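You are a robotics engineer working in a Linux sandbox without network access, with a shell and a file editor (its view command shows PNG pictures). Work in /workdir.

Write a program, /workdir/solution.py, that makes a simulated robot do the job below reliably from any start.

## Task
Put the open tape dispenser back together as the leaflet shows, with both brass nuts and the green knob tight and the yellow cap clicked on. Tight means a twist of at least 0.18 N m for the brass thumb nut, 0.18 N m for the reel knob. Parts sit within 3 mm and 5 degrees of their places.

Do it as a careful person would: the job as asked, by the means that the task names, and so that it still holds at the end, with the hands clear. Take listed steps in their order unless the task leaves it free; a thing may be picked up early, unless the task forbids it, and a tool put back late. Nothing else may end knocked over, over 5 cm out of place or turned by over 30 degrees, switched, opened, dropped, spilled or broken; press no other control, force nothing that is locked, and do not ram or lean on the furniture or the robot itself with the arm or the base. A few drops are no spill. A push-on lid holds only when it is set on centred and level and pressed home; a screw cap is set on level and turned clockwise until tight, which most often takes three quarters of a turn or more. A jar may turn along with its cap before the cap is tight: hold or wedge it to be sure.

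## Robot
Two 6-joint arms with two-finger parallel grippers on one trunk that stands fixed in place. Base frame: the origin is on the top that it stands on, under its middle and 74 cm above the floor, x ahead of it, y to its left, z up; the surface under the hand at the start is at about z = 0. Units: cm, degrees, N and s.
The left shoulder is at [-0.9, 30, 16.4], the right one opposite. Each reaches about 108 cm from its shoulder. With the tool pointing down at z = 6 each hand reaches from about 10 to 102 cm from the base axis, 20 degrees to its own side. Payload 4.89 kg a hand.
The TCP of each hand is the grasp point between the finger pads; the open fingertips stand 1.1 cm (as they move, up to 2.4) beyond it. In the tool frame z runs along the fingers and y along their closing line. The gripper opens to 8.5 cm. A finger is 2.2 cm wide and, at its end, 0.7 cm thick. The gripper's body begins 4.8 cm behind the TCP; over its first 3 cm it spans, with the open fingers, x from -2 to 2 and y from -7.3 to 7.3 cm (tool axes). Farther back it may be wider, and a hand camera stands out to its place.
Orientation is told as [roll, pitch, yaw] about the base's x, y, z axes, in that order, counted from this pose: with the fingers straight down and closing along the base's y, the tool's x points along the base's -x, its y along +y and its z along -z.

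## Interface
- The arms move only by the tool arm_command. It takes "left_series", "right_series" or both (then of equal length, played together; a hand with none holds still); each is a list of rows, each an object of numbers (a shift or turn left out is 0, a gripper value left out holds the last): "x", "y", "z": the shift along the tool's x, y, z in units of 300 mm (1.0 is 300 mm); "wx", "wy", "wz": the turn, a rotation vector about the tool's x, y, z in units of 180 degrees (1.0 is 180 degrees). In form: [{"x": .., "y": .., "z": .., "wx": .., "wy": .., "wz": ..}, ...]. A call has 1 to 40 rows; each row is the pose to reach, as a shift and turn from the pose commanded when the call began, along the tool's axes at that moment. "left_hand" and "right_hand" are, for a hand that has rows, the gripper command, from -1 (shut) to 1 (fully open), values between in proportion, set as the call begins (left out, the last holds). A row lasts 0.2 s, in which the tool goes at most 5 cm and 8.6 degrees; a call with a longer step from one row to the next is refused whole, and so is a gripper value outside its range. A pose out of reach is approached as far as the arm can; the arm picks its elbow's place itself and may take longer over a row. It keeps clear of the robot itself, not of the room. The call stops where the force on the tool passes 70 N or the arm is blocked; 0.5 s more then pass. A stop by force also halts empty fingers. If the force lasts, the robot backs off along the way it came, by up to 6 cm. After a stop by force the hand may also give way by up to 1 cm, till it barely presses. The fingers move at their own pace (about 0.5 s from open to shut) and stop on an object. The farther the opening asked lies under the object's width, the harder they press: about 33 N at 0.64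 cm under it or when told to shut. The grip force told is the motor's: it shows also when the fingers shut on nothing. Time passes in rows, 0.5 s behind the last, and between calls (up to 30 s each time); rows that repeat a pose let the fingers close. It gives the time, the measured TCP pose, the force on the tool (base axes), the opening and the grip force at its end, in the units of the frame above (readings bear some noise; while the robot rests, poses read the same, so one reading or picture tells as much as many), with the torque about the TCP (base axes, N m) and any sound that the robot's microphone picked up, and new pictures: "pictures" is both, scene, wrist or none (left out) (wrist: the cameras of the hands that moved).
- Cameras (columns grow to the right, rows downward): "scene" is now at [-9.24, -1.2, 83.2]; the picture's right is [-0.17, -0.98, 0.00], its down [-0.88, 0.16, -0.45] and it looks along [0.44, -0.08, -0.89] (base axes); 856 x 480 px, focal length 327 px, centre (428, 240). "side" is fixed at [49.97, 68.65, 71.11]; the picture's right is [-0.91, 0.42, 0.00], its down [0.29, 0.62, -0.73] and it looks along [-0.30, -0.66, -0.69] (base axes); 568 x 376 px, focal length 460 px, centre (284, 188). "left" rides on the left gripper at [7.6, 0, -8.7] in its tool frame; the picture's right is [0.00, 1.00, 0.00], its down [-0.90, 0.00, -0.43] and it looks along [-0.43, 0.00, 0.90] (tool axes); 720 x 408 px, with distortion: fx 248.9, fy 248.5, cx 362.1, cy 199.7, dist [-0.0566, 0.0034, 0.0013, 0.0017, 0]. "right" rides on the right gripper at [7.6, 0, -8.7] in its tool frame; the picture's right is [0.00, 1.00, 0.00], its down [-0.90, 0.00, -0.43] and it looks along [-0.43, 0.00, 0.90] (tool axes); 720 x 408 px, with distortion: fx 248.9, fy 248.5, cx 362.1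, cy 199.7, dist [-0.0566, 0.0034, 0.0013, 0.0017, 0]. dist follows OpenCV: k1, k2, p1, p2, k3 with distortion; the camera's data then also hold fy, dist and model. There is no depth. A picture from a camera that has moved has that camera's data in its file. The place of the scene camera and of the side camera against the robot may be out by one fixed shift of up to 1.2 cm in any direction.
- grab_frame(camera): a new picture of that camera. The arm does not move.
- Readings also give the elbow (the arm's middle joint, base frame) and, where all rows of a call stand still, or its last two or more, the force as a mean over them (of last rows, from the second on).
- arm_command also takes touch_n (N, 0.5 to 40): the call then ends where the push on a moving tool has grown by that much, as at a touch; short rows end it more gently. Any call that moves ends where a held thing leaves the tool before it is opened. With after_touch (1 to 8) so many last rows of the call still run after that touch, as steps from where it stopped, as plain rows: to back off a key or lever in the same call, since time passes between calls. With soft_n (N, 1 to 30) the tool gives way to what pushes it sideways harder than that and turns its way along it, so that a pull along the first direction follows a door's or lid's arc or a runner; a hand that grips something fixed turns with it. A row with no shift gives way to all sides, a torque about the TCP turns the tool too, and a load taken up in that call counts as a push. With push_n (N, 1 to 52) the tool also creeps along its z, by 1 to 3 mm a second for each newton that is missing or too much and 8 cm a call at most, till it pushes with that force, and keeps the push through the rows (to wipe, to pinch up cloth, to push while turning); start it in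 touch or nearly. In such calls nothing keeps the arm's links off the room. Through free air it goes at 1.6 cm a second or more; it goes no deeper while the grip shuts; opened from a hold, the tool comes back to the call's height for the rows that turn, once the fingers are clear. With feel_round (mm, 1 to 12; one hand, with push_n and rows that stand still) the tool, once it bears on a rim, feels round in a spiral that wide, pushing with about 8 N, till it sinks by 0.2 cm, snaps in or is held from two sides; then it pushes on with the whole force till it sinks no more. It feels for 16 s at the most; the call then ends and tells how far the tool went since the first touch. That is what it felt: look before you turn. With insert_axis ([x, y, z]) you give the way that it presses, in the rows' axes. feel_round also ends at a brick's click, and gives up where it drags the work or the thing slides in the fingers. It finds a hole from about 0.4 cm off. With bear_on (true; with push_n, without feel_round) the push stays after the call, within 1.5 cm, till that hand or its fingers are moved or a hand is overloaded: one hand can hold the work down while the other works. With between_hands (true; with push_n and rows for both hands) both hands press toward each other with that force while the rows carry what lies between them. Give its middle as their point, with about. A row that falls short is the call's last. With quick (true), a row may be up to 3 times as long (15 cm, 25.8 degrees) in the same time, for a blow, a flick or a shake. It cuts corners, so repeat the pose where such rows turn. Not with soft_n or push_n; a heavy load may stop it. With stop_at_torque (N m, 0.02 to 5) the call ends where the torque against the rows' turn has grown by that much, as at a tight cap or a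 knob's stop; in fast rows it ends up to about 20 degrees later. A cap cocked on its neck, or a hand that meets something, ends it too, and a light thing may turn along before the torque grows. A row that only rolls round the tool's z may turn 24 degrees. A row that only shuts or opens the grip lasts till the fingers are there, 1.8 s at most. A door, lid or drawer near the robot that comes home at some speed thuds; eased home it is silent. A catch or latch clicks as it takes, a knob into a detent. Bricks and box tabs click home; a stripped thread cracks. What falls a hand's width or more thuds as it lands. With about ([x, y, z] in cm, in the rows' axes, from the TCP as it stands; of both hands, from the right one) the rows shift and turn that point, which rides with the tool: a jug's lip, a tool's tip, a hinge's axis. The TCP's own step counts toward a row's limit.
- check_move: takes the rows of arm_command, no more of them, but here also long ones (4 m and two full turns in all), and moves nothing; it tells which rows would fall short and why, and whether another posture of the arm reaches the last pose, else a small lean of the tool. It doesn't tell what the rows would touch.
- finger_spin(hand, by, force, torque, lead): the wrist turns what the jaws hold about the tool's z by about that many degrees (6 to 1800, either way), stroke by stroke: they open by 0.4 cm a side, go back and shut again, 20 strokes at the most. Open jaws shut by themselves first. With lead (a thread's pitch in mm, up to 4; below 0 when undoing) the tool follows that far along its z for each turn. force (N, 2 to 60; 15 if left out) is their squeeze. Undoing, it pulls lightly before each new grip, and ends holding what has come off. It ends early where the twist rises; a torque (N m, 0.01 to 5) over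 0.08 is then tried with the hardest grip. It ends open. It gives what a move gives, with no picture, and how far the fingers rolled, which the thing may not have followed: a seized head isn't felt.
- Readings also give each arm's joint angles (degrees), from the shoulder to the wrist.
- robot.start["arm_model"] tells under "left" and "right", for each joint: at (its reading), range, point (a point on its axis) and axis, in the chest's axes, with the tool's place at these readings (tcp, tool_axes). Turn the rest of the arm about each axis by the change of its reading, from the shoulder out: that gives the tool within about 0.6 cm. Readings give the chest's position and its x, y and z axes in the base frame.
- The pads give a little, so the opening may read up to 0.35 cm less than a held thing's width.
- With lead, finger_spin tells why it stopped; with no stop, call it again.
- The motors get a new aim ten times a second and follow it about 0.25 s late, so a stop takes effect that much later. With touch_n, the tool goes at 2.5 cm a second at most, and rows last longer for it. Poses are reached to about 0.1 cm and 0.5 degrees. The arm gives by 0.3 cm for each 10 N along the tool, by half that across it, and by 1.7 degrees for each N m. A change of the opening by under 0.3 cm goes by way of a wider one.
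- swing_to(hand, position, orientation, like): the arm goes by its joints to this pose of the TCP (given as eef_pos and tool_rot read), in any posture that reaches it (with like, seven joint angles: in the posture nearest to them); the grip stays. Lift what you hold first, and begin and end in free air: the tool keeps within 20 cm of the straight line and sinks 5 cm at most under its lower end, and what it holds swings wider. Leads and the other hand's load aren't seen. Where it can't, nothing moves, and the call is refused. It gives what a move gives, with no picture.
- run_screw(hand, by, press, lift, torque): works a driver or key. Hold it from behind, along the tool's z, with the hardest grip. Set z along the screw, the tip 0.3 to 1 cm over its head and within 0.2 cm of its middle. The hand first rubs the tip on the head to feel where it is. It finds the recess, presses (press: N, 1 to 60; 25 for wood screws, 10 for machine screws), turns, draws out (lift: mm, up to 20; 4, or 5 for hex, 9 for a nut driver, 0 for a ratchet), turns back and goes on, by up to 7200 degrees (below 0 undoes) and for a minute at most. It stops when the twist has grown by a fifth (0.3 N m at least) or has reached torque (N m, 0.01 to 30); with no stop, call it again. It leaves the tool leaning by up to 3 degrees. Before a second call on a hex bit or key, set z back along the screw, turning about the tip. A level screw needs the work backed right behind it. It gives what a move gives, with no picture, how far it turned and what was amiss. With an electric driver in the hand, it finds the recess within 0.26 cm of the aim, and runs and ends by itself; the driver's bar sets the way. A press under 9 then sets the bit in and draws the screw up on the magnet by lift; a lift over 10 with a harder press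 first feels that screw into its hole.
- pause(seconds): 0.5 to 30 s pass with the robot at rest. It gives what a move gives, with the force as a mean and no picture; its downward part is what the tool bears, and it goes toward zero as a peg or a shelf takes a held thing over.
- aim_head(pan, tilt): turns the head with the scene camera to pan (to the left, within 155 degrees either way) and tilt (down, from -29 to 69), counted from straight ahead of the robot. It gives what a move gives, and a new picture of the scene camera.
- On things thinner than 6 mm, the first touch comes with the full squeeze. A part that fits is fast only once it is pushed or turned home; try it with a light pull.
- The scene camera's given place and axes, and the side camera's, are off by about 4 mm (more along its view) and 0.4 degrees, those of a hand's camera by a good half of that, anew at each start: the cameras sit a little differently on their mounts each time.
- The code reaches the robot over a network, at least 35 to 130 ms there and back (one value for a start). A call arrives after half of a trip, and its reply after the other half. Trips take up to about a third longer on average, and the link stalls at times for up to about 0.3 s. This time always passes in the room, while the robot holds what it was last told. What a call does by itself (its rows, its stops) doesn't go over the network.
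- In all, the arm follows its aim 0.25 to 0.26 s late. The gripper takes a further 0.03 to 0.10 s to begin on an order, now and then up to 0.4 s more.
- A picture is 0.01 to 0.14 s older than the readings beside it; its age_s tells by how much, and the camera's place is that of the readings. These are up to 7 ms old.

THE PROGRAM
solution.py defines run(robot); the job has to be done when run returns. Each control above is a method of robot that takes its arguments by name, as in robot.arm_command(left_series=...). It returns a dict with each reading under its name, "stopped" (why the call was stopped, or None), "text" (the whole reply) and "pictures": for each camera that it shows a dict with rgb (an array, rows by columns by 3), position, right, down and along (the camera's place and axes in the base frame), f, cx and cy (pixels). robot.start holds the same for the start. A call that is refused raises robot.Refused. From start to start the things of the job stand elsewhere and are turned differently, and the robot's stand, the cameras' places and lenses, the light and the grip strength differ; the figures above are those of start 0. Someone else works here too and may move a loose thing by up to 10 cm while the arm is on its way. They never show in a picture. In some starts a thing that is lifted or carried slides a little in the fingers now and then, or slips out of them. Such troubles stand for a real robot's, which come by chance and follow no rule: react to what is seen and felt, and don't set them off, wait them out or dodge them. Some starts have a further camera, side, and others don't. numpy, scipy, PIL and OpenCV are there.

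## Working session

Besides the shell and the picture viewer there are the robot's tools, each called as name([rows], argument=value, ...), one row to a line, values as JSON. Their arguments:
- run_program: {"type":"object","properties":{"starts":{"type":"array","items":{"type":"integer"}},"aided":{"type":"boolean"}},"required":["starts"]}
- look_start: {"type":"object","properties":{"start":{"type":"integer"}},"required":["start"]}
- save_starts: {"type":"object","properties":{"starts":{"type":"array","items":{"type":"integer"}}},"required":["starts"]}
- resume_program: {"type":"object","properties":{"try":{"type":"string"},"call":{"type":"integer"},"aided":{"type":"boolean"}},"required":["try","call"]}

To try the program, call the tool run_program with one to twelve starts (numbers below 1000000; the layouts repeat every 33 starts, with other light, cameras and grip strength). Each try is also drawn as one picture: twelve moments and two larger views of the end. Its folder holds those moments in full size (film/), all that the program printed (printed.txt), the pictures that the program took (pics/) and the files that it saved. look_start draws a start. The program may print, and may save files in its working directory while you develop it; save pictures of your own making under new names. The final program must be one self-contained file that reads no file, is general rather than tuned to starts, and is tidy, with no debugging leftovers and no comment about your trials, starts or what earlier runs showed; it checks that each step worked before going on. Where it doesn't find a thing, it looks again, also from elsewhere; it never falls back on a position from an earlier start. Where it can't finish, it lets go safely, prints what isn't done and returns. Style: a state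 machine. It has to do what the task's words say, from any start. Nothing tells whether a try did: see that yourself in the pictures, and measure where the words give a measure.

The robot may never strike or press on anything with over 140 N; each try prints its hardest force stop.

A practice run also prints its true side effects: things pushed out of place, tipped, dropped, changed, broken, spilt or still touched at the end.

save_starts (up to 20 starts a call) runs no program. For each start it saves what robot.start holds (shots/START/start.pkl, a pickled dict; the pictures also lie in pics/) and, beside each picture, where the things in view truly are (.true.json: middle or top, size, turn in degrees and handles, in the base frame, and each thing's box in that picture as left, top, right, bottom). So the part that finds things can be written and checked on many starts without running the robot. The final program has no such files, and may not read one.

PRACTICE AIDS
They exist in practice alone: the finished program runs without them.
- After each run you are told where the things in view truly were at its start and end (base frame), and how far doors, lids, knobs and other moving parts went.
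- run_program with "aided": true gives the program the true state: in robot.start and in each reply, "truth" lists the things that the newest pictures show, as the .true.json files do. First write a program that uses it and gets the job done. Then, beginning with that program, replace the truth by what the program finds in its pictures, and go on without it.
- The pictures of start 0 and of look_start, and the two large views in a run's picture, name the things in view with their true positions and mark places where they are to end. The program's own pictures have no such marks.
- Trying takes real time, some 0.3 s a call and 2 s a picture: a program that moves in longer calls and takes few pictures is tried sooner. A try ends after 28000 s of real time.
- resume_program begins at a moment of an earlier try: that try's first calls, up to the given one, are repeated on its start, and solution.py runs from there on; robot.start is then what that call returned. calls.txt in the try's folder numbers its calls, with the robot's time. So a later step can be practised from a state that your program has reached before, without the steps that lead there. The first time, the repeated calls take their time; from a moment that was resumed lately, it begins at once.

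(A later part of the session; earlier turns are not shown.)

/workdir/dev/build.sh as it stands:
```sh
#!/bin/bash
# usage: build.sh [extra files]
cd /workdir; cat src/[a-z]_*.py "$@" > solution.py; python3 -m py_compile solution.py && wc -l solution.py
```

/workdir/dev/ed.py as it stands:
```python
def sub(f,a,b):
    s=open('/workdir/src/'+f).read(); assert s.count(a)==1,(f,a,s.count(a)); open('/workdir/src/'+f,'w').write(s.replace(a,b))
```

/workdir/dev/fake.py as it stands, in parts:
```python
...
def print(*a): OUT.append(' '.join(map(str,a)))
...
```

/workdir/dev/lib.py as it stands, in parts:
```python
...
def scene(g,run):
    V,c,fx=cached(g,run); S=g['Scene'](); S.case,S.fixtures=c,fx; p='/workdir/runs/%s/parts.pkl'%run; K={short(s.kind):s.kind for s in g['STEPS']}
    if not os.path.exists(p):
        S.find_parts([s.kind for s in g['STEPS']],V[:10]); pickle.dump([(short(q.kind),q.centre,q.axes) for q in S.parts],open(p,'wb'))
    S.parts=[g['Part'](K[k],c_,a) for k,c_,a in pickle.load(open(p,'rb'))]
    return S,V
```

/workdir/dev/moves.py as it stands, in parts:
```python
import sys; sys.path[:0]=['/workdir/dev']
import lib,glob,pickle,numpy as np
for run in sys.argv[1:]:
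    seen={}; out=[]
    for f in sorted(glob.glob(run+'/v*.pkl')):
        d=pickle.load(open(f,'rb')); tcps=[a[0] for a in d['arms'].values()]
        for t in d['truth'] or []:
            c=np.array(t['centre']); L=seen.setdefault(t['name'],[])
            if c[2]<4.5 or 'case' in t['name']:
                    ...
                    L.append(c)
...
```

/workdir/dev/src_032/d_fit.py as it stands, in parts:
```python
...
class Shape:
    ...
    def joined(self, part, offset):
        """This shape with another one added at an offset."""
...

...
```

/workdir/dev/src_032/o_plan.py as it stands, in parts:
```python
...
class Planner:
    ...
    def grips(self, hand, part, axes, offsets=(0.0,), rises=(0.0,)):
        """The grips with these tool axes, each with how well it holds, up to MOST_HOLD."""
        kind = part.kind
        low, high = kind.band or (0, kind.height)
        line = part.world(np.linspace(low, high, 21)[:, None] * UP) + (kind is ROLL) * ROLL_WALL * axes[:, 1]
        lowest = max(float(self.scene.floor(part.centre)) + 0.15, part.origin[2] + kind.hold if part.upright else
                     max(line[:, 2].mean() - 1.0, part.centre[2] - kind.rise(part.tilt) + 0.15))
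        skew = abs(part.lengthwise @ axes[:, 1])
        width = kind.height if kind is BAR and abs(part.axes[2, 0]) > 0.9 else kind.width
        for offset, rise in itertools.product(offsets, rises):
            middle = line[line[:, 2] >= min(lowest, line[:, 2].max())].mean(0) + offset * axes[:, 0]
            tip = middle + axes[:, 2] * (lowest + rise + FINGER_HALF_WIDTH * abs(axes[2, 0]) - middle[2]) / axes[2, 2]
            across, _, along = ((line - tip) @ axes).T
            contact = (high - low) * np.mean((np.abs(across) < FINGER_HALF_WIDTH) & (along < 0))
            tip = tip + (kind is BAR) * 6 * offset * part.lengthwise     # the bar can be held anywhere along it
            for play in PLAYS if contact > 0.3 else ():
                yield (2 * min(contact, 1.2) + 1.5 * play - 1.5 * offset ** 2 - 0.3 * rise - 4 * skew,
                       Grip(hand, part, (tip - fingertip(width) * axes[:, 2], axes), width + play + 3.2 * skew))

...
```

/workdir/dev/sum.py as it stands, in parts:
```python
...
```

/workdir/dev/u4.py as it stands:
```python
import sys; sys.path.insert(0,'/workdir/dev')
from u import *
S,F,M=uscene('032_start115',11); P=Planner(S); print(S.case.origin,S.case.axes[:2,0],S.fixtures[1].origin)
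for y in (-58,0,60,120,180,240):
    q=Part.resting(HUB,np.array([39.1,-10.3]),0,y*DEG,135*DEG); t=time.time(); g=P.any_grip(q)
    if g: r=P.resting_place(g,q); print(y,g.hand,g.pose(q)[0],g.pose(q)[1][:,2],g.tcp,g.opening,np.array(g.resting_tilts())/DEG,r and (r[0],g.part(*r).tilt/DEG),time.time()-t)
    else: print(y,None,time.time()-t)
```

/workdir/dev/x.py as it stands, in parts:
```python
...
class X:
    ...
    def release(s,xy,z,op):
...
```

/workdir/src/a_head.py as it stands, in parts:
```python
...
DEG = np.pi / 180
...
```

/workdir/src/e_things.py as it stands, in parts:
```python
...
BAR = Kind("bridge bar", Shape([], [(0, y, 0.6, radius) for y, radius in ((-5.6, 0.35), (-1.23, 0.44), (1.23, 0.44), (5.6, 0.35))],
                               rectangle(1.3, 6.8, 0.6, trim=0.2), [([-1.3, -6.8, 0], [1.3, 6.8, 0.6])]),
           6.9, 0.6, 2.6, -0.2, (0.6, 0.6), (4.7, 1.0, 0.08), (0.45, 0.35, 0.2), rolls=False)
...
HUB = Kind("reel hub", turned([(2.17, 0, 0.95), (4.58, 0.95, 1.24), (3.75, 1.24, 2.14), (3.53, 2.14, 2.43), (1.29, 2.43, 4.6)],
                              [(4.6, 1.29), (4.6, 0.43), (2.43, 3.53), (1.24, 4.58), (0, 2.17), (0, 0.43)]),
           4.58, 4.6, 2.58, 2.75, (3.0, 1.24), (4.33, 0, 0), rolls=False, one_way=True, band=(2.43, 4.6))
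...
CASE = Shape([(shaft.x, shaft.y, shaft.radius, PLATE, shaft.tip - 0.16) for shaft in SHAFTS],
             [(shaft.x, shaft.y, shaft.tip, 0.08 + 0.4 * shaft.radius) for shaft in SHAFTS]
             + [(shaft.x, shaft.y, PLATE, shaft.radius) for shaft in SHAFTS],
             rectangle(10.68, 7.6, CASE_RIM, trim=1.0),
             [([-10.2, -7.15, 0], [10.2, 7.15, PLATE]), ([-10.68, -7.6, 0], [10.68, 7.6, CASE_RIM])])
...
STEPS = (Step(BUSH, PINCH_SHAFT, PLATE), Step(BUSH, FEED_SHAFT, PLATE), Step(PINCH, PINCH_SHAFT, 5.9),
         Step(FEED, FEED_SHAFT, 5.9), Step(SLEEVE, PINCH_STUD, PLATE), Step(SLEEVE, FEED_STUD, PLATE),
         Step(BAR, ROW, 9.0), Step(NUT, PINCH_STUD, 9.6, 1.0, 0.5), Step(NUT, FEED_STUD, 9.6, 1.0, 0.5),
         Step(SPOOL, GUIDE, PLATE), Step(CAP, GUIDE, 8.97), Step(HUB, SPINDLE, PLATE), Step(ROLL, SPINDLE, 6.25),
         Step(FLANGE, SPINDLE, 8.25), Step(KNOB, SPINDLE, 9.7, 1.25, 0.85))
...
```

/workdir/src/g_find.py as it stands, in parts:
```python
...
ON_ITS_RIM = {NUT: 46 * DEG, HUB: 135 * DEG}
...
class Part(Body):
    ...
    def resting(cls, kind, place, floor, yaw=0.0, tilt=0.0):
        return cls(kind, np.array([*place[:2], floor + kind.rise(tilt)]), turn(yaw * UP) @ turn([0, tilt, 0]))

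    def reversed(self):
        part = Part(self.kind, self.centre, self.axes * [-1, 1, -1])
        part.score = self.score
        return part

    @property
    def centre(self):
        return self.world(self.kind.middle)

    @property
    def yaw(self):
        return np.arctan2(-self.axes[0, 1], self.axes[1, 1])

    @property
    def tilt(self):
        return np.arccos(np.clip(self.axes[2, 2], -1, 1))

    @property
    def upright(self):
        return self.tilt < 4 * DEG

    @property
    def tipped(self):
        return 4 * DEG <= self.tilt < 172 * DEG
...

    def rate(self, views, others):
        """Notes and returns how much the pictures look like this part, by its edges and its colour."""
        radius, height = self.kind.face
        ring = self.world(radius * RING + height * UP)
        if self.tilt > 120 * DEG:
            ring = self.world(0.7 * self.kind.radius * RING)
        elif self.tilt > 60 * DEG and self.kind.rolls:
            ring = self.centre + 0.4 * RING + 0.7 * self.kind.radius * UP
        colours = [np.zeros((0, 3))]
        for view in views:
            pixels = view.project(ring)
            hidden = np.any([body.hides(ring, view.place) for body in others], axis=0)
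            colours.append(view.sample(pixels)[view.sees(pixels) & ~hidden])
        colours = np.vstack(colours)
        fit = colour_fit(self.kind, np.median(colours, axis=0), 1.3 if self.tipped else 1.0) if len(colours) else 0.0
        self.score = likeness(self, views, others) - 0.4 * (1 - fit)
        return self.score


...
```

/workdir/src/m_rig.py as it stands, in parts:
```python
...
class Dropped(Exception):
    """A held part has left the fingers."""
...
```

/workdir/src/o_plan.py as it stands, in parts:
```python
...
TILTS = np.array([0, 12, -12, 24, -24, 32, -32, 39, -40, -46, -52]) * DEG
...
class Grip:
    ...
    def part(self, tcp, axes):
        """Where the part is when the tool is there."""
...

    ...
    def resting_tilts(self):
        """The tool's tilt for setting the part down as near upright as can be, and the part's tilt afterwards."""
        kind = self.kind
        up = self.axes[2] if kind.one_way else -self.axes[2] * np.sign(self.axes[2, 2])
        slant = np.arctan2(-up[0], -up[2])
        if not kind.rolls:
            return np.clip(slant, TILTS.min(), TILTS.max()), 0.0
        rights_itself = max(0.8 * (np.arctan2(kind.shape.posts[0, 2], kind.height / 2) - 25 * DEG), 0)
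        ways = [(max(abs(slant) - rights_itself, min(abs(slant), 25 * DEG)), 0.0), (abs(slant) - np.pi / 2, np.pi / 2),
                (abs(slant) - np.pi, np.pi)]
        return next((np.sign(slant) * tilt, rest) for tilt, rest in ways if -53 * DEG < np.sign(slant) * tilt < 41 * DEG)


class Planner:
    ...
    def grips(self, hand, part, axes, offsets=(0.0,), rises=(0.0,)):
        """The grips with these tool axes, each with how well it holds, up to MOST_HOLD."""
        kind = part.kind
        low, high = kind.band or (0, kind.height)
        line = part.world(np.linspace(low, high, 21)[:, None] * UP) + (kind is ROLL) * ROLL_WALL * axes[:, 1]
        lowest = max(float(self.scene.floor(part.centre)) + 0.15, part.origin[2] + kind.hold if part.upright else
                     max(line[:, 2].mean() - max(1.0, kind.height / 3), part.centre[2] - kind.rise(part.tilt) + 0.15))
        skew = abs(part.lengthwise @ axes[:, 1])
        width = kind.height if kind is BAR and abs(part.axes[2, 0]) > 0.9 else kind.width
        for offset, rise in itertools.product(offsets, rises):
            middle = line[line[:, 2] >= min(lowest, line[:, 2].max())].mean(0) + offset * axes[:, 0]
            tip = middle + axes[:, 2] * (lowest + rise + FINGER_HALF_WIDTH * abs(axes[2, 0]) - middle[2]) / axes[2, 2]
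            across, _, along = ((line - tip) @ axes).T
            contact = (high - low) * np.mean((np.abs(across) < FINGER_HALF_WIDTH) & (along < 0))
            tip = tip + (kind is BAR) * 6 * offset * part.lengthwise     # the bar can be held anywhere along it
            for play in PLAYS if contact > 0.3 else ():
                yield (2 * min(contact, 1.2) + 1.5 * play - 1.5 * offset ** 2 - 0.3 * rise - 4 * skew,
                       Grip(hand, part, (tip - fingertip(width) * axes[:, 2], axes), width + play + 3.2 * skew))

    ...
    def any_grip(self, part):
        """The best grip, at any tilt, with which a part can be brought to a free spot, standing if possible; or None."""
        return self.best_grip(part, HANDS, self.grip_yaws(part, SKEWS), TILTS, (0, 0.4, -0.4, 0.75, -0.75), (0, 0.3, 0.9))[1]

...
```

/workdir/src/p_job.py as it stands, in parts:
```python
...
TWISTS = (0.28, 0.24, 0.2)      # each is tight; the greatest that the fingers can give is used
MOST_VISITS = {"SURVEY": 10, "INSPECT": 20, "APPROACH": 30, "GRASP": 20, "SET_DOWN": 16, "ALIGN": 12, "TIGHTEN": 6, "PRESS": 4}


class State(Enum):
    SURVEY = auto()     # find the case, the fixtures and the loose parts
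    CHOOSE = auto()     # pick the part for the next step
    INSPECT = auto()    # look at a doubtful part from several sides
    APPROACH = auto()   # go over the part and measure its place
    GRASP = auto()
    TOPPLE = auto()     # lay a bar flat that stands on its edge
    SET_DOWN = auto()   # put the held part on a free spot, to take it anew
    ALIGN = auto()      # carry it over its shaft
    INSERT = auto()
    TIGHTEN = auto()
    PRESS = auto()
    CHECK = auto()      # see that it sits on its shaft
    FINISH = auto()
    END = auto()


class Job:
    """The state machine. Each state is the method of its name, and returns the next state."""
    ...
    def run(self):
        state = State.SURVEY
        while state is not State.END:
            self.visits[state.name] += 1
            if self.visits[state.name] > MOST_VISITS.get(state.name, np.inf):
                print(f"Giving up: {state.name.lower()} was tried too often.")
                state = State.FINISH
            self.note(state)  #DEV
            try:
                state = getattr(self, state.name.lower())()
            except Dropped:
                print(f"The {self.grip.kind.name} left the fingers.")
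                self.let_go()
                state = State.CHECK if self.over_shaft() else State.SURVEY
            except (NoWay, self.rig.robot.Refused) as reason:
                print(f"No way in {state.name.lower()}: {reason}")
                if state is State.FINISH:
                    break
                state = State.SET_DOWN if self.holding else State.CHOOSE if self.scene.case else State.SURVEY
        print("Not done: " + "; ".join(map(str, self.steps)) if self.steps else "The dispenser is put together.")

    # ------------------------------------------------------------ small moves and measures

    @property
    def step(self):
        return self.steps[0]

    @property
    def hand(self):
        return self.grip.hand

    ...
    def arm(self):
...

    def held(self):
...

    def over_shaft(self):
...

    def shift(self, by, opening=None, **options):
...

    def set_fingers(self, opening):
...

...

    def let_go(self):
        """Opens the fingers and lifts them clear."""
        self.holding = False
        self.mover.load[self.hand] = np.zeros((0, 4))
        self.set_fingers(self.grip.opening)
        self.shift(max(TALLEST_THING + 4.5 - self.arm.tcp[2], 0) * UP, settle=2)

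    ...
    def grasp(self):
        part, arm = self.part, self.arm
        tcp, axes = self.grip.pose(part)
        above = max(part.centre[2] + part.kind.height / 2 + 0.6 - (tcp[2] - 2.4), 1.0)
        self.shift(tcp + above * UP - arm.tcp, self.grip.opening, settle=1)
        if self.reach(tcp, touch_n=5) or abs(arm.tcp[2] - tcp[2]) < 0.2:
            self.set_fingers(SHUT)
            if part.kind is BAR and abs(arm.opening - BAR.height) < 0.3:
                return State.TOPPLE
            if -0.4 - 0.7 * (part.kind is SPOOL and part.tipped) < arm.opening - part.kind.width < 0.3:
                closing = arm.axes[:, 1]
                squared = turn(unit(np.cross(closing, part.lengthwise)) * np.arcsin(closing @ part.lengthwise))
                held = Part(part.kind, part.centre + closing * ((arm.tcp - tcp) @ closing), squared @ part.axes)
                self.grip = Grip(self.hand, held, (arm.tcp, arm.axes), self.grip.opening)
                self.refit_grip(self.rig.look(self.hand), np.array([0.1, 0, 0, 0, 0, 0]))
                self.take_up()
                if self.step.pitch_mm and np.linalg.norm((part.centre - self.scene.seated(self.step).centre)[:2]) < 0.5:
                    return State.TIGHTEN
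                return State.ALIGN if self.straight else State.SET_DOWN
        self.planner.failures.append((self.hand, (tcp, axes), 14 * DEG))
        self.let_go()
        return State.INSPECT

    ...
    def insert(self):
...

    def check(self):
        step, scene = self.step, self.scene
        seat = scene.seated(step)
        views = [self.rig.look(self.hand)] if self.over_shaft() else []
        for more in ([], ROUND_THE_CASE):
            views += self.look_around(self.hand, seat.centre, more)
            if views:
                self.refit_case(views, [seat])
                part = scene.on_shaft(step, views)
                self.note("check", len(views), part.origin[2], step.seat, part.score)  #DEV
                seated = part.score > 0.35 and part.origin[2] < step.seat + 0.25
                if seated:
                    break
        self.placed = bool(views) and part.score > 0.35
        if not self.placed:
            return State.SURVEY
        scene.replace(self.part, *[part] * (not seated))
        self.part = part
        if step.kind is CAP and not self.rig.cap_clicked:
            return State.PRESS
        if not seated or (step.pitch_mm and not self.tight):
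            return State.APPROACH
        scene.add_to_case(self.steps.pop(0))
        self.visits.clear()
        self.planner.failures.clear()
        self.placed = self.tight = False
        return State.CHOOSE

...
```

```bash
cd /workdir && python dev/moves.py runs/03[01]_* runs/027_* 2>&1 | cut -c1-260
```

```text
030_start34 [(20, bush, [15.9, 2.0], 0, d28), (38, roller, [15.7, 2.2], 0, d52), (67, cap, [28.9, -1.9], 0, d6)]
030_start39 [(29, bush, [36.0, 46.3], 0, d17)]
030_start45 [(72, flange, [36.0, -50.0], 0, d18)]
030_start53 [(30, roll, [63.8, 88.0], 0, d99), (56, spool, [35.9, -50.4], 0, d21)]
030_start58 [(52, nut, [18.0, -2.0], 0, d6), (74, flange, [36.0, -48.0], 0, d15)]
030_start61 [(48, nut, [19.7, -8.2], 180, d2), (64, nut, [19.9, -6.3], 0, d2), (99, knob, [33.7, -30.0], 0, d17)]
030_start62 [(20, bush, [42.0, 34.0], 0, d11), (30, roller, [42.1, 34.0], 0, d30), (44, sleeve, [44.1, 36.0], 0, d30)]
030_start92 [(32, bush, [16.0, 7.8], 0, d14), (88, flange, [36.1, -33.9], 0, d17)]
031_start70 [(90, flange, [35.7, -48.0], 0, d9)]
031_start74 [(65, cap, [30.1, -22.0], 0, d22)]
031_start79 [(73, flange, [35.9, -40.0], 0, d4)]
031_start80 [(58, bush, [45.9, 32.1], 180, d10), (64, roller, [35.8, 47.9], 0, d7)]
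031_start81 [(58, roll, [63.8, 93.0], 0, d99), (77, flange, [35.9, -50.1], 0, d5)]
031_start82 []
031_start88 [(44, bar, [36.2, 31.8], 0, d5)]
031_start89 [(66, roll, [49.3, -49.4], 0, d6), (83, roll, [46.3, -30.8], 10, d19), (108, flange, [36.1, -49.9], 0, d21)]
031_start90 [(26, roller, [15.9, 13.8], 10, d8), (59, sleeve, [36.0, 43.9], 0, d4), (63, roll, [63.8, 93.0], 0, d99), (86, cap, [35.9, -44.1], 0, d7), (107, flange, [32.0, -26.0], 0, d16)]
031_start93 [(18, bush, [32.4, 13.0], 0, d5)]
031_start97 [(24, bush, [46.0, 28.1], 0, d25), (28, roller, [-3.0, 12.9], 0, d9), (57, sleeve, [46.0, 34.0], 0, d4), (99, roll, [53.8, 93.0], 0, d99), (100, knob, [32.0, -25.9], 0, d32)]
031_start98 [(52, nut, [20.0, 11.8], 0, d27)]
027_start17 [(33, bush, [16.0, -4.1], 0, d60), (36, bush, [24.7, -8.5], 90, d10), (103, sleeve, [27.9, -6.0], 180, d33), (114, sleeve, [15.9, -4.1], 180, d12)]
027_start18 [(24, bush, [16.1, 12.1], 0, d23), (39, roller, [35.9, 50.4], 0, d19), (53, sleeve, [35.9, 47.8], 180, d10)]
027_start19 [(22, bush, [23.8, 22.2], 0, d9), (87, cap, [36.4, -28.2], 0, d26)]
027_start21 [(32, roller, [35.8, 48.0], 0, d7), (50, sleeve, [37.9, 44.2], 0, d7)]
027_start26 [(28, bush, [16.1, 8.1], 0, d14), (44, sleeve, [43.9, -3.1], 0, d6), (44, roll, [57.4, -46.1], 0, d7), (66, sleeve, [42.2, -24.1], 0, d21), (85, nut, [16.1, 8.0], 0, d17), (97, nut, [8.5, 12.6], 0, d9)]
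027_start30 [(28, bush, [40.0, 41.8], 0, d25), (38, roller, [16.3, 6.2], 0, d26), (87, knob, [37.3, -25.1], 0, d6)]
```

```bash
cd /workdir && (timeout 3000 python dev/fake.py 100 140 1 > /tmp/f1.txt 2>&1 &) ; cat > dev/resume.py <<'EOF'
for _st in STEPS[:DONE]: CASE=CASE.joined(_st.kind.shape, np.array([_st.shaft.x, _st.shaft.y, _st.seat]))
def run(robot):
    j=Job(robot); j.steps=list(STEPS[DONE:]); j.rig.cap_clicked=DONE>10; j.run()
EOF
echo "DONE=11" > /tmp/done.py; dev/build.sh dev/rec.py /tmp/done.py dev/resume.py
```

```text
1783 solution.py
```

resume_program(try="032_start115", call=283, aided=true)

```text
start 115: the program crashed; ended at 1664 s after 311 calls; force stops 0; side effects: none; picture: runs/033_start115/film.png
truly, at the start (base frame, cm): open dispenser case middle [34.8, 5.0, 5.6], turned -90.0 degrees; brass bush middle [36.7, 33.2, 1.3], turned -95.0 degrees; pillar sleeve middle [45.2, 10.1, 2.0], turned 175.0 degrees; brass bush middle [47.0, 6.3, 0.5], turned -95.0 degrees; pillar sleeve middle [46.1, 0.4, 2.0], turned 160.0 degrees; ribbed feed roller middle [37.2, 48.8, 1.5], turned -23.0 degrees; rubber pinch roller middle [17.1, 26.5, 1.5], turned -16.0 degrees; bridge bar middle [40.7, 32.0, 2.3], turned 0.0 degrees; guide spool middle [18.3, 20.6, 2.0], turned -172.0 degrees; reel hub middle [36.3, -15.9, 2.3], turned -91.0 degrees; small tape roll middle [39.4, -35.5, 1.0], turned -62.0 degrees; reel flange middle [14.4, -16.5, 0.8], turned 93.0 degrees; brass thumb nut middle [20.6, -1.4, 0.8], turned 86.0 degrees; brass thumb nut middle [20.9, 4.5, 0.8], turned 152.0 degrees; shaft cap middle [26.2, -11.0, 0.7], turned 153.0 degrees; reel knob middle [52.7, -20.3, 0.8], turned 39.0 degrees
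truly, at the end (base frame, cm): open dispenser case middle [34.6, 5.1, 5.6], turned -89.0 degrees; brass bush middle [35.6, 12.9, 5.5], turned -158.0 degrees; pillar sleeve middle [28.9, 12.8, 7.0], turned 164.0 degrees; brass bush middle [33.2, 12.9, 5.5], turned -67.0 degrees; pillar sleeve middle [40.0, 13.0, 7.0], turned 164.0 degrees; ribbed feed roller middle [33.2, 12.9, 7.4], turned -52.0 degrees; rubber pinch roller middle [35.7, 12.9, 7.4], turned -75.0 degrees; bridge bar middle [34.4, 13.0, 9.3], turned -89.0 degrees; guide spool middle [29.5, 7.7, 7.0], turned -156.0 degrees; reel hub middle [36.8, -13.9, 2.5], turned 160.0 degrees; small tape roll middle [39.4, -35.5, 1.0], turned -62.0 degrees; reel flange middle [14.4, -16.5, 0.8], turned 93.0 degrees; brass thumb nut middle [40.0, 13.0, 10.3], turned 106.0 degrees; brass thumb nut middle [28.8, 12.9, 10.3], turned 168.0 degrees; shaft cap middle [29.5, 7.7, 9.7], turned 167.0 degrees; reel knob middle [52.7, -20.3, 0.8], turned 39.0 degrees
ing, settle=1)
    ~~~~~~~~~~^^^^^^^^^^^^^^^^^^^^^^^^^^^^^^^^^^^^^^^^^^^^^^^^^^^^^^^^^
  File "solution.py", line 1393, in shift
    return self.mover.line(self.hand, (self.arm.aim[0] + by, self.arm.aim[1]), opening, **options)
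           ~~~~~~~~~~~~~~~^^^^^^^^^^^^^^^^^^^^^^^^^^^^^^^^^^^^^^^^^^^^^^^^^^^^^^^^^^^^^^^^^^^^^^^^
  File "solution.py", line 1098, in line
    return self.rig.follow({hand: poses + poses[-1:] * settle}, {hand: opening}, **options)
           ~~~~~~~~~~~~~~~^^^^^^^^^^^^^^^^^^^^^^^^^^^^^^^^^^^^^^^^^^^^^^^^^^^^^^^^^^^^^^^^^
  File "solution.py", line 986, in follow
    reply = self.call("arm_command", **series, **grips, **options)
  File "solution.py", line 1768, in call
    try: return _call(self,control,**a)
                ~~~~~^^^^^^^^^^^^^^^^^^
  File "solution.py", line 974, in call
    raise Dropped
<run_path>.Dropped

During handling of the above exception, another exception occurred:

Traceback (most recent call last):
  File "solution.py", line 1783, in run
    j=Job(robot); j.steps=list(STEPS[DONE:]); j.rig.cap_clicked=DONE>10; j.run()
                                                                         ~~~~~^^
  File "solution.py", line 1363, in run
    self.let_go()
    ~~~~~~~~~~~^^
  File "solution.py", line 1424, in let_go
    self.set_fingers(self.grip.opening)
    ~~~~~~~~~~~~~~~~^^^^^^^^^^^^^^^^^^^
  File "solution.py", line 1396, in set_fingers
    return self.shift(0 * UP, opening, settle=3)
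           ~~~~~~~~~~^^^^^^^^^^^^^^^^^^^^^^^^^^^
  File "solution.py", line 1393, in shift
    return self.mover.line(self.hand, (self.arm.aim[0] + by, self.arm.aim[1]), opening, **options)
           ~~~~~~~~~~~~~~~^^^^^^^^^^^^^^^^^^^^^^^^^^^^^^^^^^^^^^^^^^^^^^^^^^^^^^^^^^^^^^^^^^^^^^^^
  File "solution.py", line 1098, in line
    return self.rig.follow({hand: poses + poses[-1:] * settle}, {hand: opening}, **options)
           ~~~~~~~~~~~~~~~^^^^^^^^^^^^^^^^^^^^^^^^^^^^^^^^^^^^^^^^^^^^^^^^^^^^^^^^^^^^^^^^^
  File "solution.py", line 986, in follow
    reply = self.call("arm_command", **series, **grips, **options)
  File "solution.py", line 1768, in call
    try: return _call(self,control,**a)
                ~~~~~^^^^^^^^^^^^^^^^^^
  File "solution.py", line 974, in call
    raise Dropped
<run_path>.Dropped
```

```bash
cd /workdir; python dev/sum.py 033_start115; grep -n "" runs/033_start115/log.txt | awk -F: '$0 ~ /## .*APPROACH/ {c++} c>=1' | cut -d: -f2- | head -42 | cut -c1-260; echo ...; tail -12 runs/033_start115/log.txt | cut -c1-330; cat /tmp/f1.txt | cut -c1-150
```

```text
033_start115 0s NOT DONE
     reel hub 0 SUR CHO INSP APP GRA INSP APP GRA INSP APP <No room to grip the reel hub.> SUR CHO INSP APP GRA INSP APP GRA INSP APP GRA INSP APP GRA INSP APP GRA INSP APP <No room to grip the reel hub.> SUR CHO INSP APP GRA INSP APP GRA INSP APP <No room to grip the reel hub.> SUR CHO INSP APP GRA INSP APP GRA INSP APP GRA <The reel hub left 
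## 51 954 APPROACH reel hub on the spindle
  964.0 r n19 {'right_hand': 0.31} -> [ 40.79 -12.87   9.23] [-0.4, 46.1, -56.9] F[ 0.7  0.4 -0.3] T[ 0.02  0.01 -0.04] w5.63 g0 
view 22 right true [39.0, -10.3, 2.6] tilt 135 off(tool) [ 0.15 -0.08 -0.12]
# approach False [ 39.13 -10.34   2.41] [ 0.05 -0.07  0.  ] 0.55
## 53 964 GRASP reel hub on the spindle
  965.2 r n2 {'right_hand': -0.06} -> [ 40.82 -12.93   7.83] [-0.5, 46.2, -57.0] F[-0.4 -2.1  4.2] T[0.   0.1  0.04] w4.09 g1 
  966.2 r n3 {'touch_n': 5} -> [ 40.78 -12.93   7.83] [-0.5, 46.1, -56.9] F[ 0.9 -0.6  1.8] T[ 0.02  0.03 -0.02] w4.05 g0 ["stopped in row 1 (right hand): the force on the tool changed by as much as was asked; the commanded pose now lies on the row's line, as 
  967.6 r n4 {'right_hand': -0.06} -> [ 40.8  -12.88   7.87] [-0.5, 46.1, -56.9] F[ 0.1 -1.4  0.8] T[-0.05  0.05  0.02] w4.05 g2 
  969.0 r n4 {} -> [ 40.73 -12.76  15.84] [-0.3, 46.1, -56.9] F[-0.3  0.   0.1] T[ 0.01  0.03 -0.01] w4.05 g0 
## 57 969 INSPECT reel hub on the spindle
  975.7 r n30 {'right_hand': -0.86} -> [33.87 -5.65 10.48] [-0.2, 25.0, 139.9] F[ 0.3 -0.2 -0.1] T[ 0.   -0.01 -0.01] w0.68 g0 
view 23 right true [38.7, -10.1, 2.5] tilt 134 off(tool) [-0.39  0.09 -0.28]
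  980.6 r n20 {'right_hand': -0.86} -> [40.19 -9.29 13.  ] [0.1, -10.2, 29.9] F[ 0.5  0.3 -0.1] T[ 0.02 -0.01  0.03] w0.68 g0 
view 24 right true [38.7, -10.1, 2.5] tilt 134 off(tool) [ 0.23  0.42 -0.13]
  985.8 r n18 {'right_hand': -0.86} -> [ 42.34 -16.32  10.39] [0.4, 25.1, -59.8] F[ 0.  -1.   0.4] T[-0.02 -0.01  0.02] w0.68 g0 
view 25 right true [38.7, -10.1, 2.5] tilt 134 off(tool) [ 0.42 -0.25  0.1 ]
  989.9 r n16 {'right_hand': -0.86} -> [ 37.97 -11.31  13.19] [0.2, -9.9, -130.1] F[-0.2  0.6 -0.6] T[-0.01  0.03  0.01] w0.68 g0 
view 26 right true [38.7, -10.1, 2.5] tilt 134 off(tool) [-0.11 -0.48 -0.07]
# inspect 4 [ 38.85 -10.06   2.4 ] 135.88 0.68
## 65 990 APPROACH reel hub on the spindle
  999.6 r n15 {} -> [ 44.27 -67.08  34.47] [0.3, -0.1, -50.0] F[-0.2 -0.4 -1. ] T[-0.01  0.    0.  ] w0.68 g0 
  1007.0 l n30 {'left_hand': 0.31} -> [ 40.44 -12.75   9.23] [0.1, 46.0, -58.4] F[0.2 0.2 0.2] T[0.02 0.01 0.  ] w5.60 g0 
view 27 left true [38.7, -10.1, 2.5] tilt 134 off(tool) [ 0.1  -0.15 -0.04]
# approach False [ 38.73 -10.07   2.4 ] [-0.12 -0.01 -0.  ] 0.27
## 68 1007 GRASP reel hub on the spindle
  1008.4 l n2 {'left_hand': -0.06} -> [ 40.39 -12.7    8.16] [-0.1, 45.7, -58.4] F[ 1.  -1.5  2. ] T[-0.09  0.   -0.02] w4.16 g0 
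  1009.4 l n3 {'touch_n': 5} -> [ 40.38 -12.76   8.17] [-0.4, 45.9, -58.5] F[ 1.2 -4.4  3.9] T[-0.06  0.04  0.  ] w3.85 g1 ["stopped in row 1 (left hand): the force on the tool changed by as much as was asked; the commanded pose now lies on the row's line, as 
  1010.8 l n4 {'left_hand': -0.06} -> [ 40.41 -12.67   8.18] [-0.6, 45.8, -58.5] F[ 0.1 -4.4  4.8] T[-0.09  0.11  0.05] w3.89 g2 
  1012.2 l n4 {} -> [ 40.   -12.69  15.76] [0.0, 45.9, -58.2] F[-0.1  0.4 -0.3] T[ 0.   -0.01  0.02] w4.04 g0 
## 72 1012 INSPECT reel hub on the spindle
  1018.1 l n26 {} -> [44.54 67.03 34.3 ] [0.0, -0.1, 49.8] F[ 0.  -0.4  0. ] T[0.02 0.   0.02] w4.04 g0 
  1024.3 r n28 {'right_hand': -0.86} -> [33.31 -5.35 10.86] [-0.5, 25.3, 139.8] F[-0.7  0.2  0.2] T[0.   0.02 0.01] w0.68 g0 
view 28 right true [38.4, -10.1, 2.5] tilt 134 off(tool) [-0.16  0.23 -0.19]
  1030.2 r n21 {'right_hand': -0.86} -> [39.98 -9.3  13.48] [-0.2, -10.5, 30.0] F[-0.4  0.7  0.4] T[0.02 0.   0.02] w0.68 g0 
view 29 right true [38.4, -10.1, 2.5] tilt 134 off(tool) [ 0.27  0.14 -0.16]
  1034.8 r n19 {'right_hand': -0.86} -> [ 42.08 -16.1   10.66] [0.5, 24.9, -59.7] F[ 0.  -0.6  0. ] T[-0.01  0.    0.02] w0.68 g0 
view 30 right true [38.4, -10.1, 2.5] tilt 134 off(tool) [ 0.17 -0.3  -0.04]
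  1039.1 r n17 {'right_hand': -0.86} -> [ 37.55 -11.05  13.44] [0.1, -9.9, -129.9] F[-0.3 -0.3 -0.2] T[-0.02  0.02  0.04] w0.68 g0 
view 31 right true [38.4, -10.1, 2.5] tilt 134 off(tool) [-0.25 -0.23 -0.06]
# inspect 4 [ 38.55 -10.02   2.4 ] 135.83 0.67
## 81 1039 APPROACH reel hub on the spindle
No room to grip the reel hub.
...
view 117 right true [38.6, -9.7, 2.5] tilt 134 off(tool) [ 0.08 -0.13  0.03]
  1647.7 r n16 {'right_hand': -0.86} -> [ 37.83 -10.45  13.15] [-0.1, -9.9, -130.4] F[-0.6  0.2  0. ] T[0.03 0.   0.  ] w0.56 g0 
view 118 right true [38.6, -9.7, 2.5] tilt 134 off(tool) [-0.09 -0.12  0.01]
# inspect 4 [38.64 -9.64  2.5 ] 134.09 0.64
## 307 1648 APPROACH reel hub on the spindle
  1661.7 r n36 {'right_hand': 0.31} -> [ 38.86 -12.03   9.42] [-0.1, -39.0, 91.4] F[-0.4  0.1  0. ] T[ 0.   -0.03  0.01] w5.62 g0 
view 119 right true [38.6, -9.7, 2.5] tilt 134 off(tool) [ 0.05  0.04 -0.03]
# approach False [38.65 -9.54  2.5 ] [0.01 0.1  0.  ] 0.39
## 309 1662 GRASP reel hub on the spindle
  1663.5 r n2 {'right_hand': -0.06} -> [ 38.87 -12.27   8.15] [-0.6, -39.0, 91.7] F[-0.2  0.6 -0.2] T[ 0.01  0.02 -0.01] w3.96 g0 ['stopped in row 2 (right hand): the held thing left the tool; the commanded pose is now the measured one']
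The reel hub left the fingers.
  1664.3 r n4 {'right_hand': -0.06} -> [ 38.89 -12.27   8.18] [-0.6, -39.0, 91.8] F[ 1.  -0.4  0. ] T[-0.02 -0.03 -0.02] w3.96 g0 ['stopped in row 1 (right hand): the held thing left the tool; the commanded pose is now the measured one']
101: 1x NOGRIP leaf:0.5 case:19.3@((hub, [60.4, -24.1, 2.6], 135), r)
101: 1x NOGRIP case:0.1 tray:13.3@((knob, [31.1, -4.9, 6.7], 90), l)
102: 1x NOGRIP case:-0.2 nut8:3.0@((bar, [35.1, 9.6, 5.3], 0), l)
102: 1x NOGRIP leaf:2.4 case:3.3@((hub, [48.6, -4.3, 2.6], 135), l)
102: 1x NOGRIP case:-0.3 feet:12.9@((flange, [31.0, -1.1, 5.8], 0), r)
104: 1x NOGRIP case:0.3 feet:10.1@((cap, [23.3, 1.8, 5.8], 90), r)
104: 1x NOGRIP leaf:5.7 case:9.4@((hub, [43.3, 0.2, 2.6], 135), r)
105: 1x NOGRIP case:0.7 bar0:4.6@((pinch, [41.9, 2.1, 1.2], 90), r)
105: 2x gap -9.0@(SET_DOWN, (hub, [30.7, -39.7, 2.6], 135), r)
108: 1x NOGRIP nut12:1.0 hub6:1.5@((bush, [38.0, 3.8, 0.8], 90), r)
108: 1x No way in set_down: no free way@(SET_DOWN, (cap, [19.8, 0.6, 5.8], 90), r)
108: 1x NOGRIP case:-0.9 feet:10.5@((knob, [25.9, 4.2, 6.7], 90), l)
110: 1x NOGRIP case:-0.2 feet:10.3@((hub, [27.1, 1.3, 7.6], 135), r)
111: 2x gap -9.0@(SET_DOWN, (bush, [14.0, 24.9, 0.8], 90), l)
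112: 1x NOGRIP roll2:0.5 knob1:4.4@((hub, [36.1, -19.4, 2.6], 135), r)
113: 1x NOGRIP case:0.3 sleeve10:0.4@((bush, [26.4, 6.2, 5.4], 0), None)
113: 2x gap -9.0@(SET_DOWN, (cap, [37.2, -9.8, 0.8], 90), r)
113: 1x NOGRIP case:0.3 knob1:5.1@((hub, [32.5, 6.1, 7.6], 135), r)
113: 1x NOGRIP case:-0.9 feet:12.5@((knob, [27.7, -1.7, 6.7], 90), r)
114: 1x NOGRIP case:0.3 hub1:0.4@((cap, [33.6, -8.1, 5.8], 90), r)
114: 1x NOGRIP case:0.3 knob1:8.5@((hub, [37.5, -9.8, 7.6], 135), l)
115: 1x NOGRIP case:0.3 feed2:1.6@((bush, [30.5, 10.7, 5.8], 90), l)
115: 1x NOGRIP case:0.4 knob5:4.3@((sleeve, [43.8, 4.1, 0.8], 90), l)
115: 1x NOGRIP case:1.8 leaf:4.1@((hub, [45.9, -9.6, 2.6], 135), l)
116: 1x NOGRIP case:0.5 tray:3.9@((pinch, [29.5, 24.3, 1.2], 90), l)
116: 1x NOGRIP case:1.9 leaf:8.9@((cap, [43.3, 13.1, 0.8], 90), l)
118: 1x NOGRIP roll3:0.0 hub1:5.2@((cap, [28.7, -16.1, 0.8], 90), r)
119: 2x gap -9.0@(SET_DOWN, (bar, [33.4, -13.0, 5.3], 0), r)
120: 1x NOGRIP case:4.7 flange0:6.8@((hub, [27.9, -17.2, 2.6], 135), r)
122: 1x NOGRIP case:6.2 tray:12.6@((hub, [18.2, -14.8, 2.6], 135), r)
123: 1x NOGRIP case:0.7 pinch5:1.0@((bush, [28.0, -0.7, 0.8], 90), None)
123: 2x gap -9.0@(SET_DOWN, (feed, [55.8, 24.7, 1.2], 90), l)
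123: 2x gap -9.0@(SET_DOWN, (nut, [24.9, 14.5, 2.0], 90), l)
123: 1x No way in set_down: no free way@(SET_DOWN, (knob, [36.5, -34.4, 1.7], 90), l)
124: 1x NOGRIP case:-0.9 tray:14.8@((knob, [35.6, -10.8, 6.7], 90), l)
125: 2x gap -9.0@(SET_DOWN, (bar, [32.3, 24.3, 1.1], 0), l)
125: 1x NOGRIP flange0:8.5 case:8.6@((hub, [25.3, -26.5, 2.6], 135), l)
125: 1x NOGRIP case:0.9 leaf:11.5@((knob, [40.4, -15.0, 1.7], 90), l)
128: 1x NOGRIP knob4:0.6 case:1.2@((nut, [35.5, 14.1, 0.8], 0), l)
128: 1x NOGRIP case:-0.0 cap0:4.9@((nut, [20.5, 11.9, 6.2], 90), r)
129: 1x NOGRIP case:0.2 knob3:2.3@((spool, [44.0, -14.2, 1.3], 90), l)
129: 1x NOGRIP case:7.0 feet:11.5@((hub, [17.1, -5.9, 2.6], 135), r)
131: 1x NOGRIP knob1:6.1 feet:9.8@((hub, [12.9, 13.0, 2.6], 135), l)
131: 2x gap -9.0@(SET_DOWN, (knob, [25.4, 13.2, 1.7], 90), l)
132: 1x NOGRIP case:0.2 tray:9.0@((nut, [33.1, -9.3, 6.2], 90), r)
132: 1x NOGRIP knob1:0.4 case:1.3@((hub, [21.5, -27.9, 2.6], 135), r)
133: 1x NOGRIP roll2:3.7 knob1:4.0@((hub, [39.0, -7.3, 2.6], 135), l)
135: 1x NOGRIP case:0.6 spool2:1.3@((bar, [36.1, 8.7, 5.3], 0), l)
135: 2x gap -9.0@(SET_DOWN, (nut, [22.4, 27.9, 1.2], 90), l)
135: 1x NOGRIP flange0:0.3 case:1.1@((hub, [34.4, -11.4, 2.6], 135), l)
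135: 1x NOGRIP case:-0.3 knob1:6.7@((flange, [32.3, -2.8, 5.8], 0), r)
136: 2x gap -9.0@(SET_DOWN, (knob, [22.5, -26.7, 1.7], 90), r)
```

```bash
cd /workdir && python - <<'EOF'
import sys; sys.path.insert(0,'dev')
from ed import sub
sub('o_plan.py','line[:, 2].mean() - max(1.0, kind.height / 3),','line[:, 2].mean() - 1.0,')
sub('o_plan.py','''            return np.clip(slant, TILTS.min(), TILTS.max()), 0.0
''','''            tilt = np.clip(slant, TILTS.min(), TILTS.max())
            return tilt, 0.0 if abs(slant - tilt) < 66 * DEG else ON_ITS_RIM[HUB]
''')
sub('o_plan.py','''        kind = part.kind
        low, high = kind.band or (0, kind.height)
''','''        kind, (width, low, high) = part.kind, part.handle
''')
sub('o_plan.py','''        width = kind.height if kind is BAR and abs(part.axes[2, 0]) > 0.9 else kind.width
''','')
sub('o_plan.py','(0, 0.4, -0.4, 0.75, -0.75)','(0, 0.4, -0.4, 0.75, -0.75, 1, -1)')
sub('g_find.py','''    def rate(self, views, others):
''','''    @property
    def handle(self):
        """The width at which the pads hold it as it lies, and from and to which of its own heights."""
        kind = self.kind
        if kind is HUB and self.tilt > np.pi / 2:
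            return kind.shape.posts[0, 2:] * [2, 1, 1]
        on_edge = kind is BAR and abs(self.axes[2, 0]) > 0.9
        return kind.height if on_edge else kind.width, *(kind.band or (0, kind.height))

    def rate(self, views, others):
''')
sub('p_job.py','arm.opening - part.kind.width < 0.3','arm.opening - part.handle[0] < 0.3')
sub('p_job.py','''    def let_go(self):
        """Opens the fingers and lifts them clear."""
''','''    def let_go(self, back=0.0):
        """Opens the fingers, draws them back by so much along the tool, and lifts them clear."""
''')
sub('p_job.py','''        self.set_fingers(self.grip.opening)
        self.shift(max(''','''        self.set_fingers(self.grip.opening)
        if back:
            self.shift(-back * self.arm.axes[:, 2], shift=1.5)
        self.shift(max(''')
sub('p_job.py','''        self.let_go()
        ahead = held.axes[:, 2 if rest == np.pi / 2 else 0]
''','''        self.let_go(back=8.0 if held.kind is HUB and held.tipped else 0.0)
        ahead = held.axes[:, 2 if 0 < rest < np.pi else 0]
''')
sub('p_job.py','''            except Dropped:
                print(f"The {self.grip.kind.name} left the fingers.")
                self.let_go()
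                state = State.CHECK if self.over_shaft() else State.SURVEY
            except (NoWay, self.rig.robot.Refused) as reason:
                print(f"No way in {state.name.lower()}: {reason}")
                if state is State.FINISH:
                    break
                state = State.SET_DOWN if self.holding else State.CHOOSE if self.scene.case else State.SURVEY
''','''            except (Dropped, NoWay, self.rig.robot.Refused) as trouble:
                print(f"Trouble in {state.name.lower()}: {trouble}")
                state = self.way_out(state, trouble)
''')
sub('p_job.py','''    # ------------------------------------------------------------ small moves and measures
''','''    def way_out(self, state, trouble):
        """The state that follows one that was broken off."""
        if state is State.FINISH:
            return State.END
        if isinstance(trouble, Dropped) and self.grip:
            return State.RELEASE
        return State.SET_DOWN if self.holding else State.CHOOSE if self.scene.case else State.SURVEY

    # ------------------------------------------------------------ small moves and measures
''')
sub('p_job.py','''    CHECK = auto() ''','''    RELEASE = auto()    # free the hand after a part has slipped out
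    CHECK = auto() ''')
sub('p_job.py','''    def check(self):
''','''    def release(self):
        self.let_go()
        return State.CHECK if self.over_shaft() else State.SURVEY

    def check(self):
''')
sub('p_job.py','''"ALIGN": 12, "TIGHTEN": 6, "PRESS": 4}''','''"ALIGN": 12, "TIGHTEN": 6,
               "PRESS": 4, "RELEASE": 12, "CHECK": 30}''')
sub('p_job.py','''            raise Dropped
''','''            raise Dropped("the fingers are empty")
''')
sub('m_rig.py','''            raise Dropped
''','''            raise Dropped("a part left the fingers")
''')
sub('p_job.py','''print(f"Trouble in {state.name.lower()}: {trouble}")''','''print(f"Trouble in {state.name.lower()}, with {len(self.steps)} steps to go: {trouble}")''')
EOF
python dev/u4.py
```

```text
[34.902  5.014  0.   ] [ 0.003 -1.   ] [51.095  6.517  0.   ]
-58 right [38.397 -9.175  6.257] [-0.216  0.345 -0.914] [-1.656  0.    -1.232] 5.740000000000001 [-52.   0.] (array([ 38.   , -21.88 ,   4.222]), np.float64(58.99999999999999)) 1.456589698791504
0 right [ 37.774 -10.3     6.257] [-0.407  0.    -0.914] [-1.656 -0.    -1.232] 5.74 [-52.   0.] (array([ 38.   , -21.88 ,   4.222]), np.float64(58.99999999999998)) 1.6038930416107178
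60 left [ 38.437 -11.449   6.257] [-0.203 -0.352 -0.914] [-1.656  0.    -1.232] 5.74 [-52.   0.] (array([ 35.361, -16.06 ,   4.222]), np.float64(58.99999999999999)) 1.5567190647125244
120 right [ 39.595 -11.157   6.247] [ 0.265 -0.459 -0.848] [-1.887 -0.    -0.987] 5.74 [39.  0.] (array([ 34.725, -16.109,   4.963]), np.float64(63.999999999999986)) 1.570178747177124
180 right [ 40.426 -10.3     6.257] [ 0.407 -0.    -0.914] [-1.656  0.    -1.232] 5.74 [-52.   0.] (array([ 38.   , -21.88 ,   4.222]), np.float64(58.99999999999998)) 1.6834335327148438
240 right [39.763 -9.151  6.257] [ 0.203  0.352 -0.914] [-1.656  0.    -1.232] 5.74 [-52.   0.] (array([ 38.   , -21.88 ,   4.222]), np.float64(58.99999999999999)) 1.5421900749206543
```

```bash
cd /workdir && dev/build.sh dev/rec.py /tmp/done.py dev/resume.py
```

```text
1801 solution.py
```

resume_program(try="032_start115", call=283, aided=true)

```text
start 115: the program ran to its end; ended at 1463 s after 227 calls; force stops 0; side effects: none; picture: runs/034_start115/film.png
truly, at the start (base frame, cm): open dispenser case middle [34.8, 5.0, 5.6], turned -90.0 degrees; brass bush middle [36.7, 33.2, 1.3], turned -95.0 degrees; pillar sleeve middle [45.2, 10.1, 2.0], turned 175.0 degrees; brass bush middle [47.0, 6.3, 0.5], turned -95.0 degrees; pillar sleeve middle [46.1, 0.4, 2.0], turned 160.0 degrees; ribbed feed roller middle [37.2, 48.8, 1.5], turned -23.0 degrees; rubber pinch roller middle [17.1, 26.5, 1.5], turned -16.0 degrees; bridge bar middle [40.7, 32.0, 2.3], turned 0.0 degrees; guide spool middle [18.3, 20.6, 2.0], turned -172.0 degrees; reel hub middle [36.3, -15.9, 2.3], turned -91.0 degrees; small tape roll middle [39.4, -35.5, 1.0], turned -62.0 degrees; reel flange middle [14.4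, -16.5, 0.8], turned 93.0 degrees; brass thumb nut middle [20.6, -1.4, 0.8], turned 86.0 degrees; brass thumb nut middle [20.9, 4.5, 0.8], turned 152.0 degrees; shaft cap middle [26.2, -11.0, 0.7], turned 153.0 degrees; reel knob middle [52.7, -20.3, 0.8], turned 39.0 degrees
truly, at the end (base frame, cm): open dispenser case middle [34.4, 4.8, 5.6], turned -91.0 degrees; pillar sleeve middle [28.9, 12.7, 7.0], turned 162.0 degrees; pillar sleeve middle [40.0, 12.6, 7.0], turned 163.0 degrees; ribbed feed roller middle [33.2, 12.6, 7.4], turned -54.0 degrees; rubber pinch roller middle [35.7, 12.6, 7.4], turned -77.0 degrees; bridge bar middle [34.4, 12.7, 9.3], turned -90.0 degrees; guide spool middle [29.4, 7.5, 7.0], turned -158.0 degrees; reel hub middle [35.8, -0.2, 7.3], turned 176.0 degrees; small tape roll middle [35.9, -0.3, 7.3], turned -3.0 degrees; reel flange middle [35.8, -0.2, 9.0], turned 121.0 degrees; brass thumb nut middle [40.0, 12.6, 10.3], turned 105.0 degrees; brass thumb nut middle [28.8, 12.7, 10.3], turned 167.0 degrees; shaft cap middle [29.4, 7.5, 9.7], turned 165.0 degrees; reel knob middle [35.7, -0.2, 10.6], turned 107.0 degrees; roller bin middle [60.8, 61.0, 6.3], turned -88.0 degrees; dispenser leaflet middle [60.6, 6.2, 13.3], turned -92.0 degrees
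Trouble in align, with 4 steps to go: a part left the fingers
The dispenser is put together.
```

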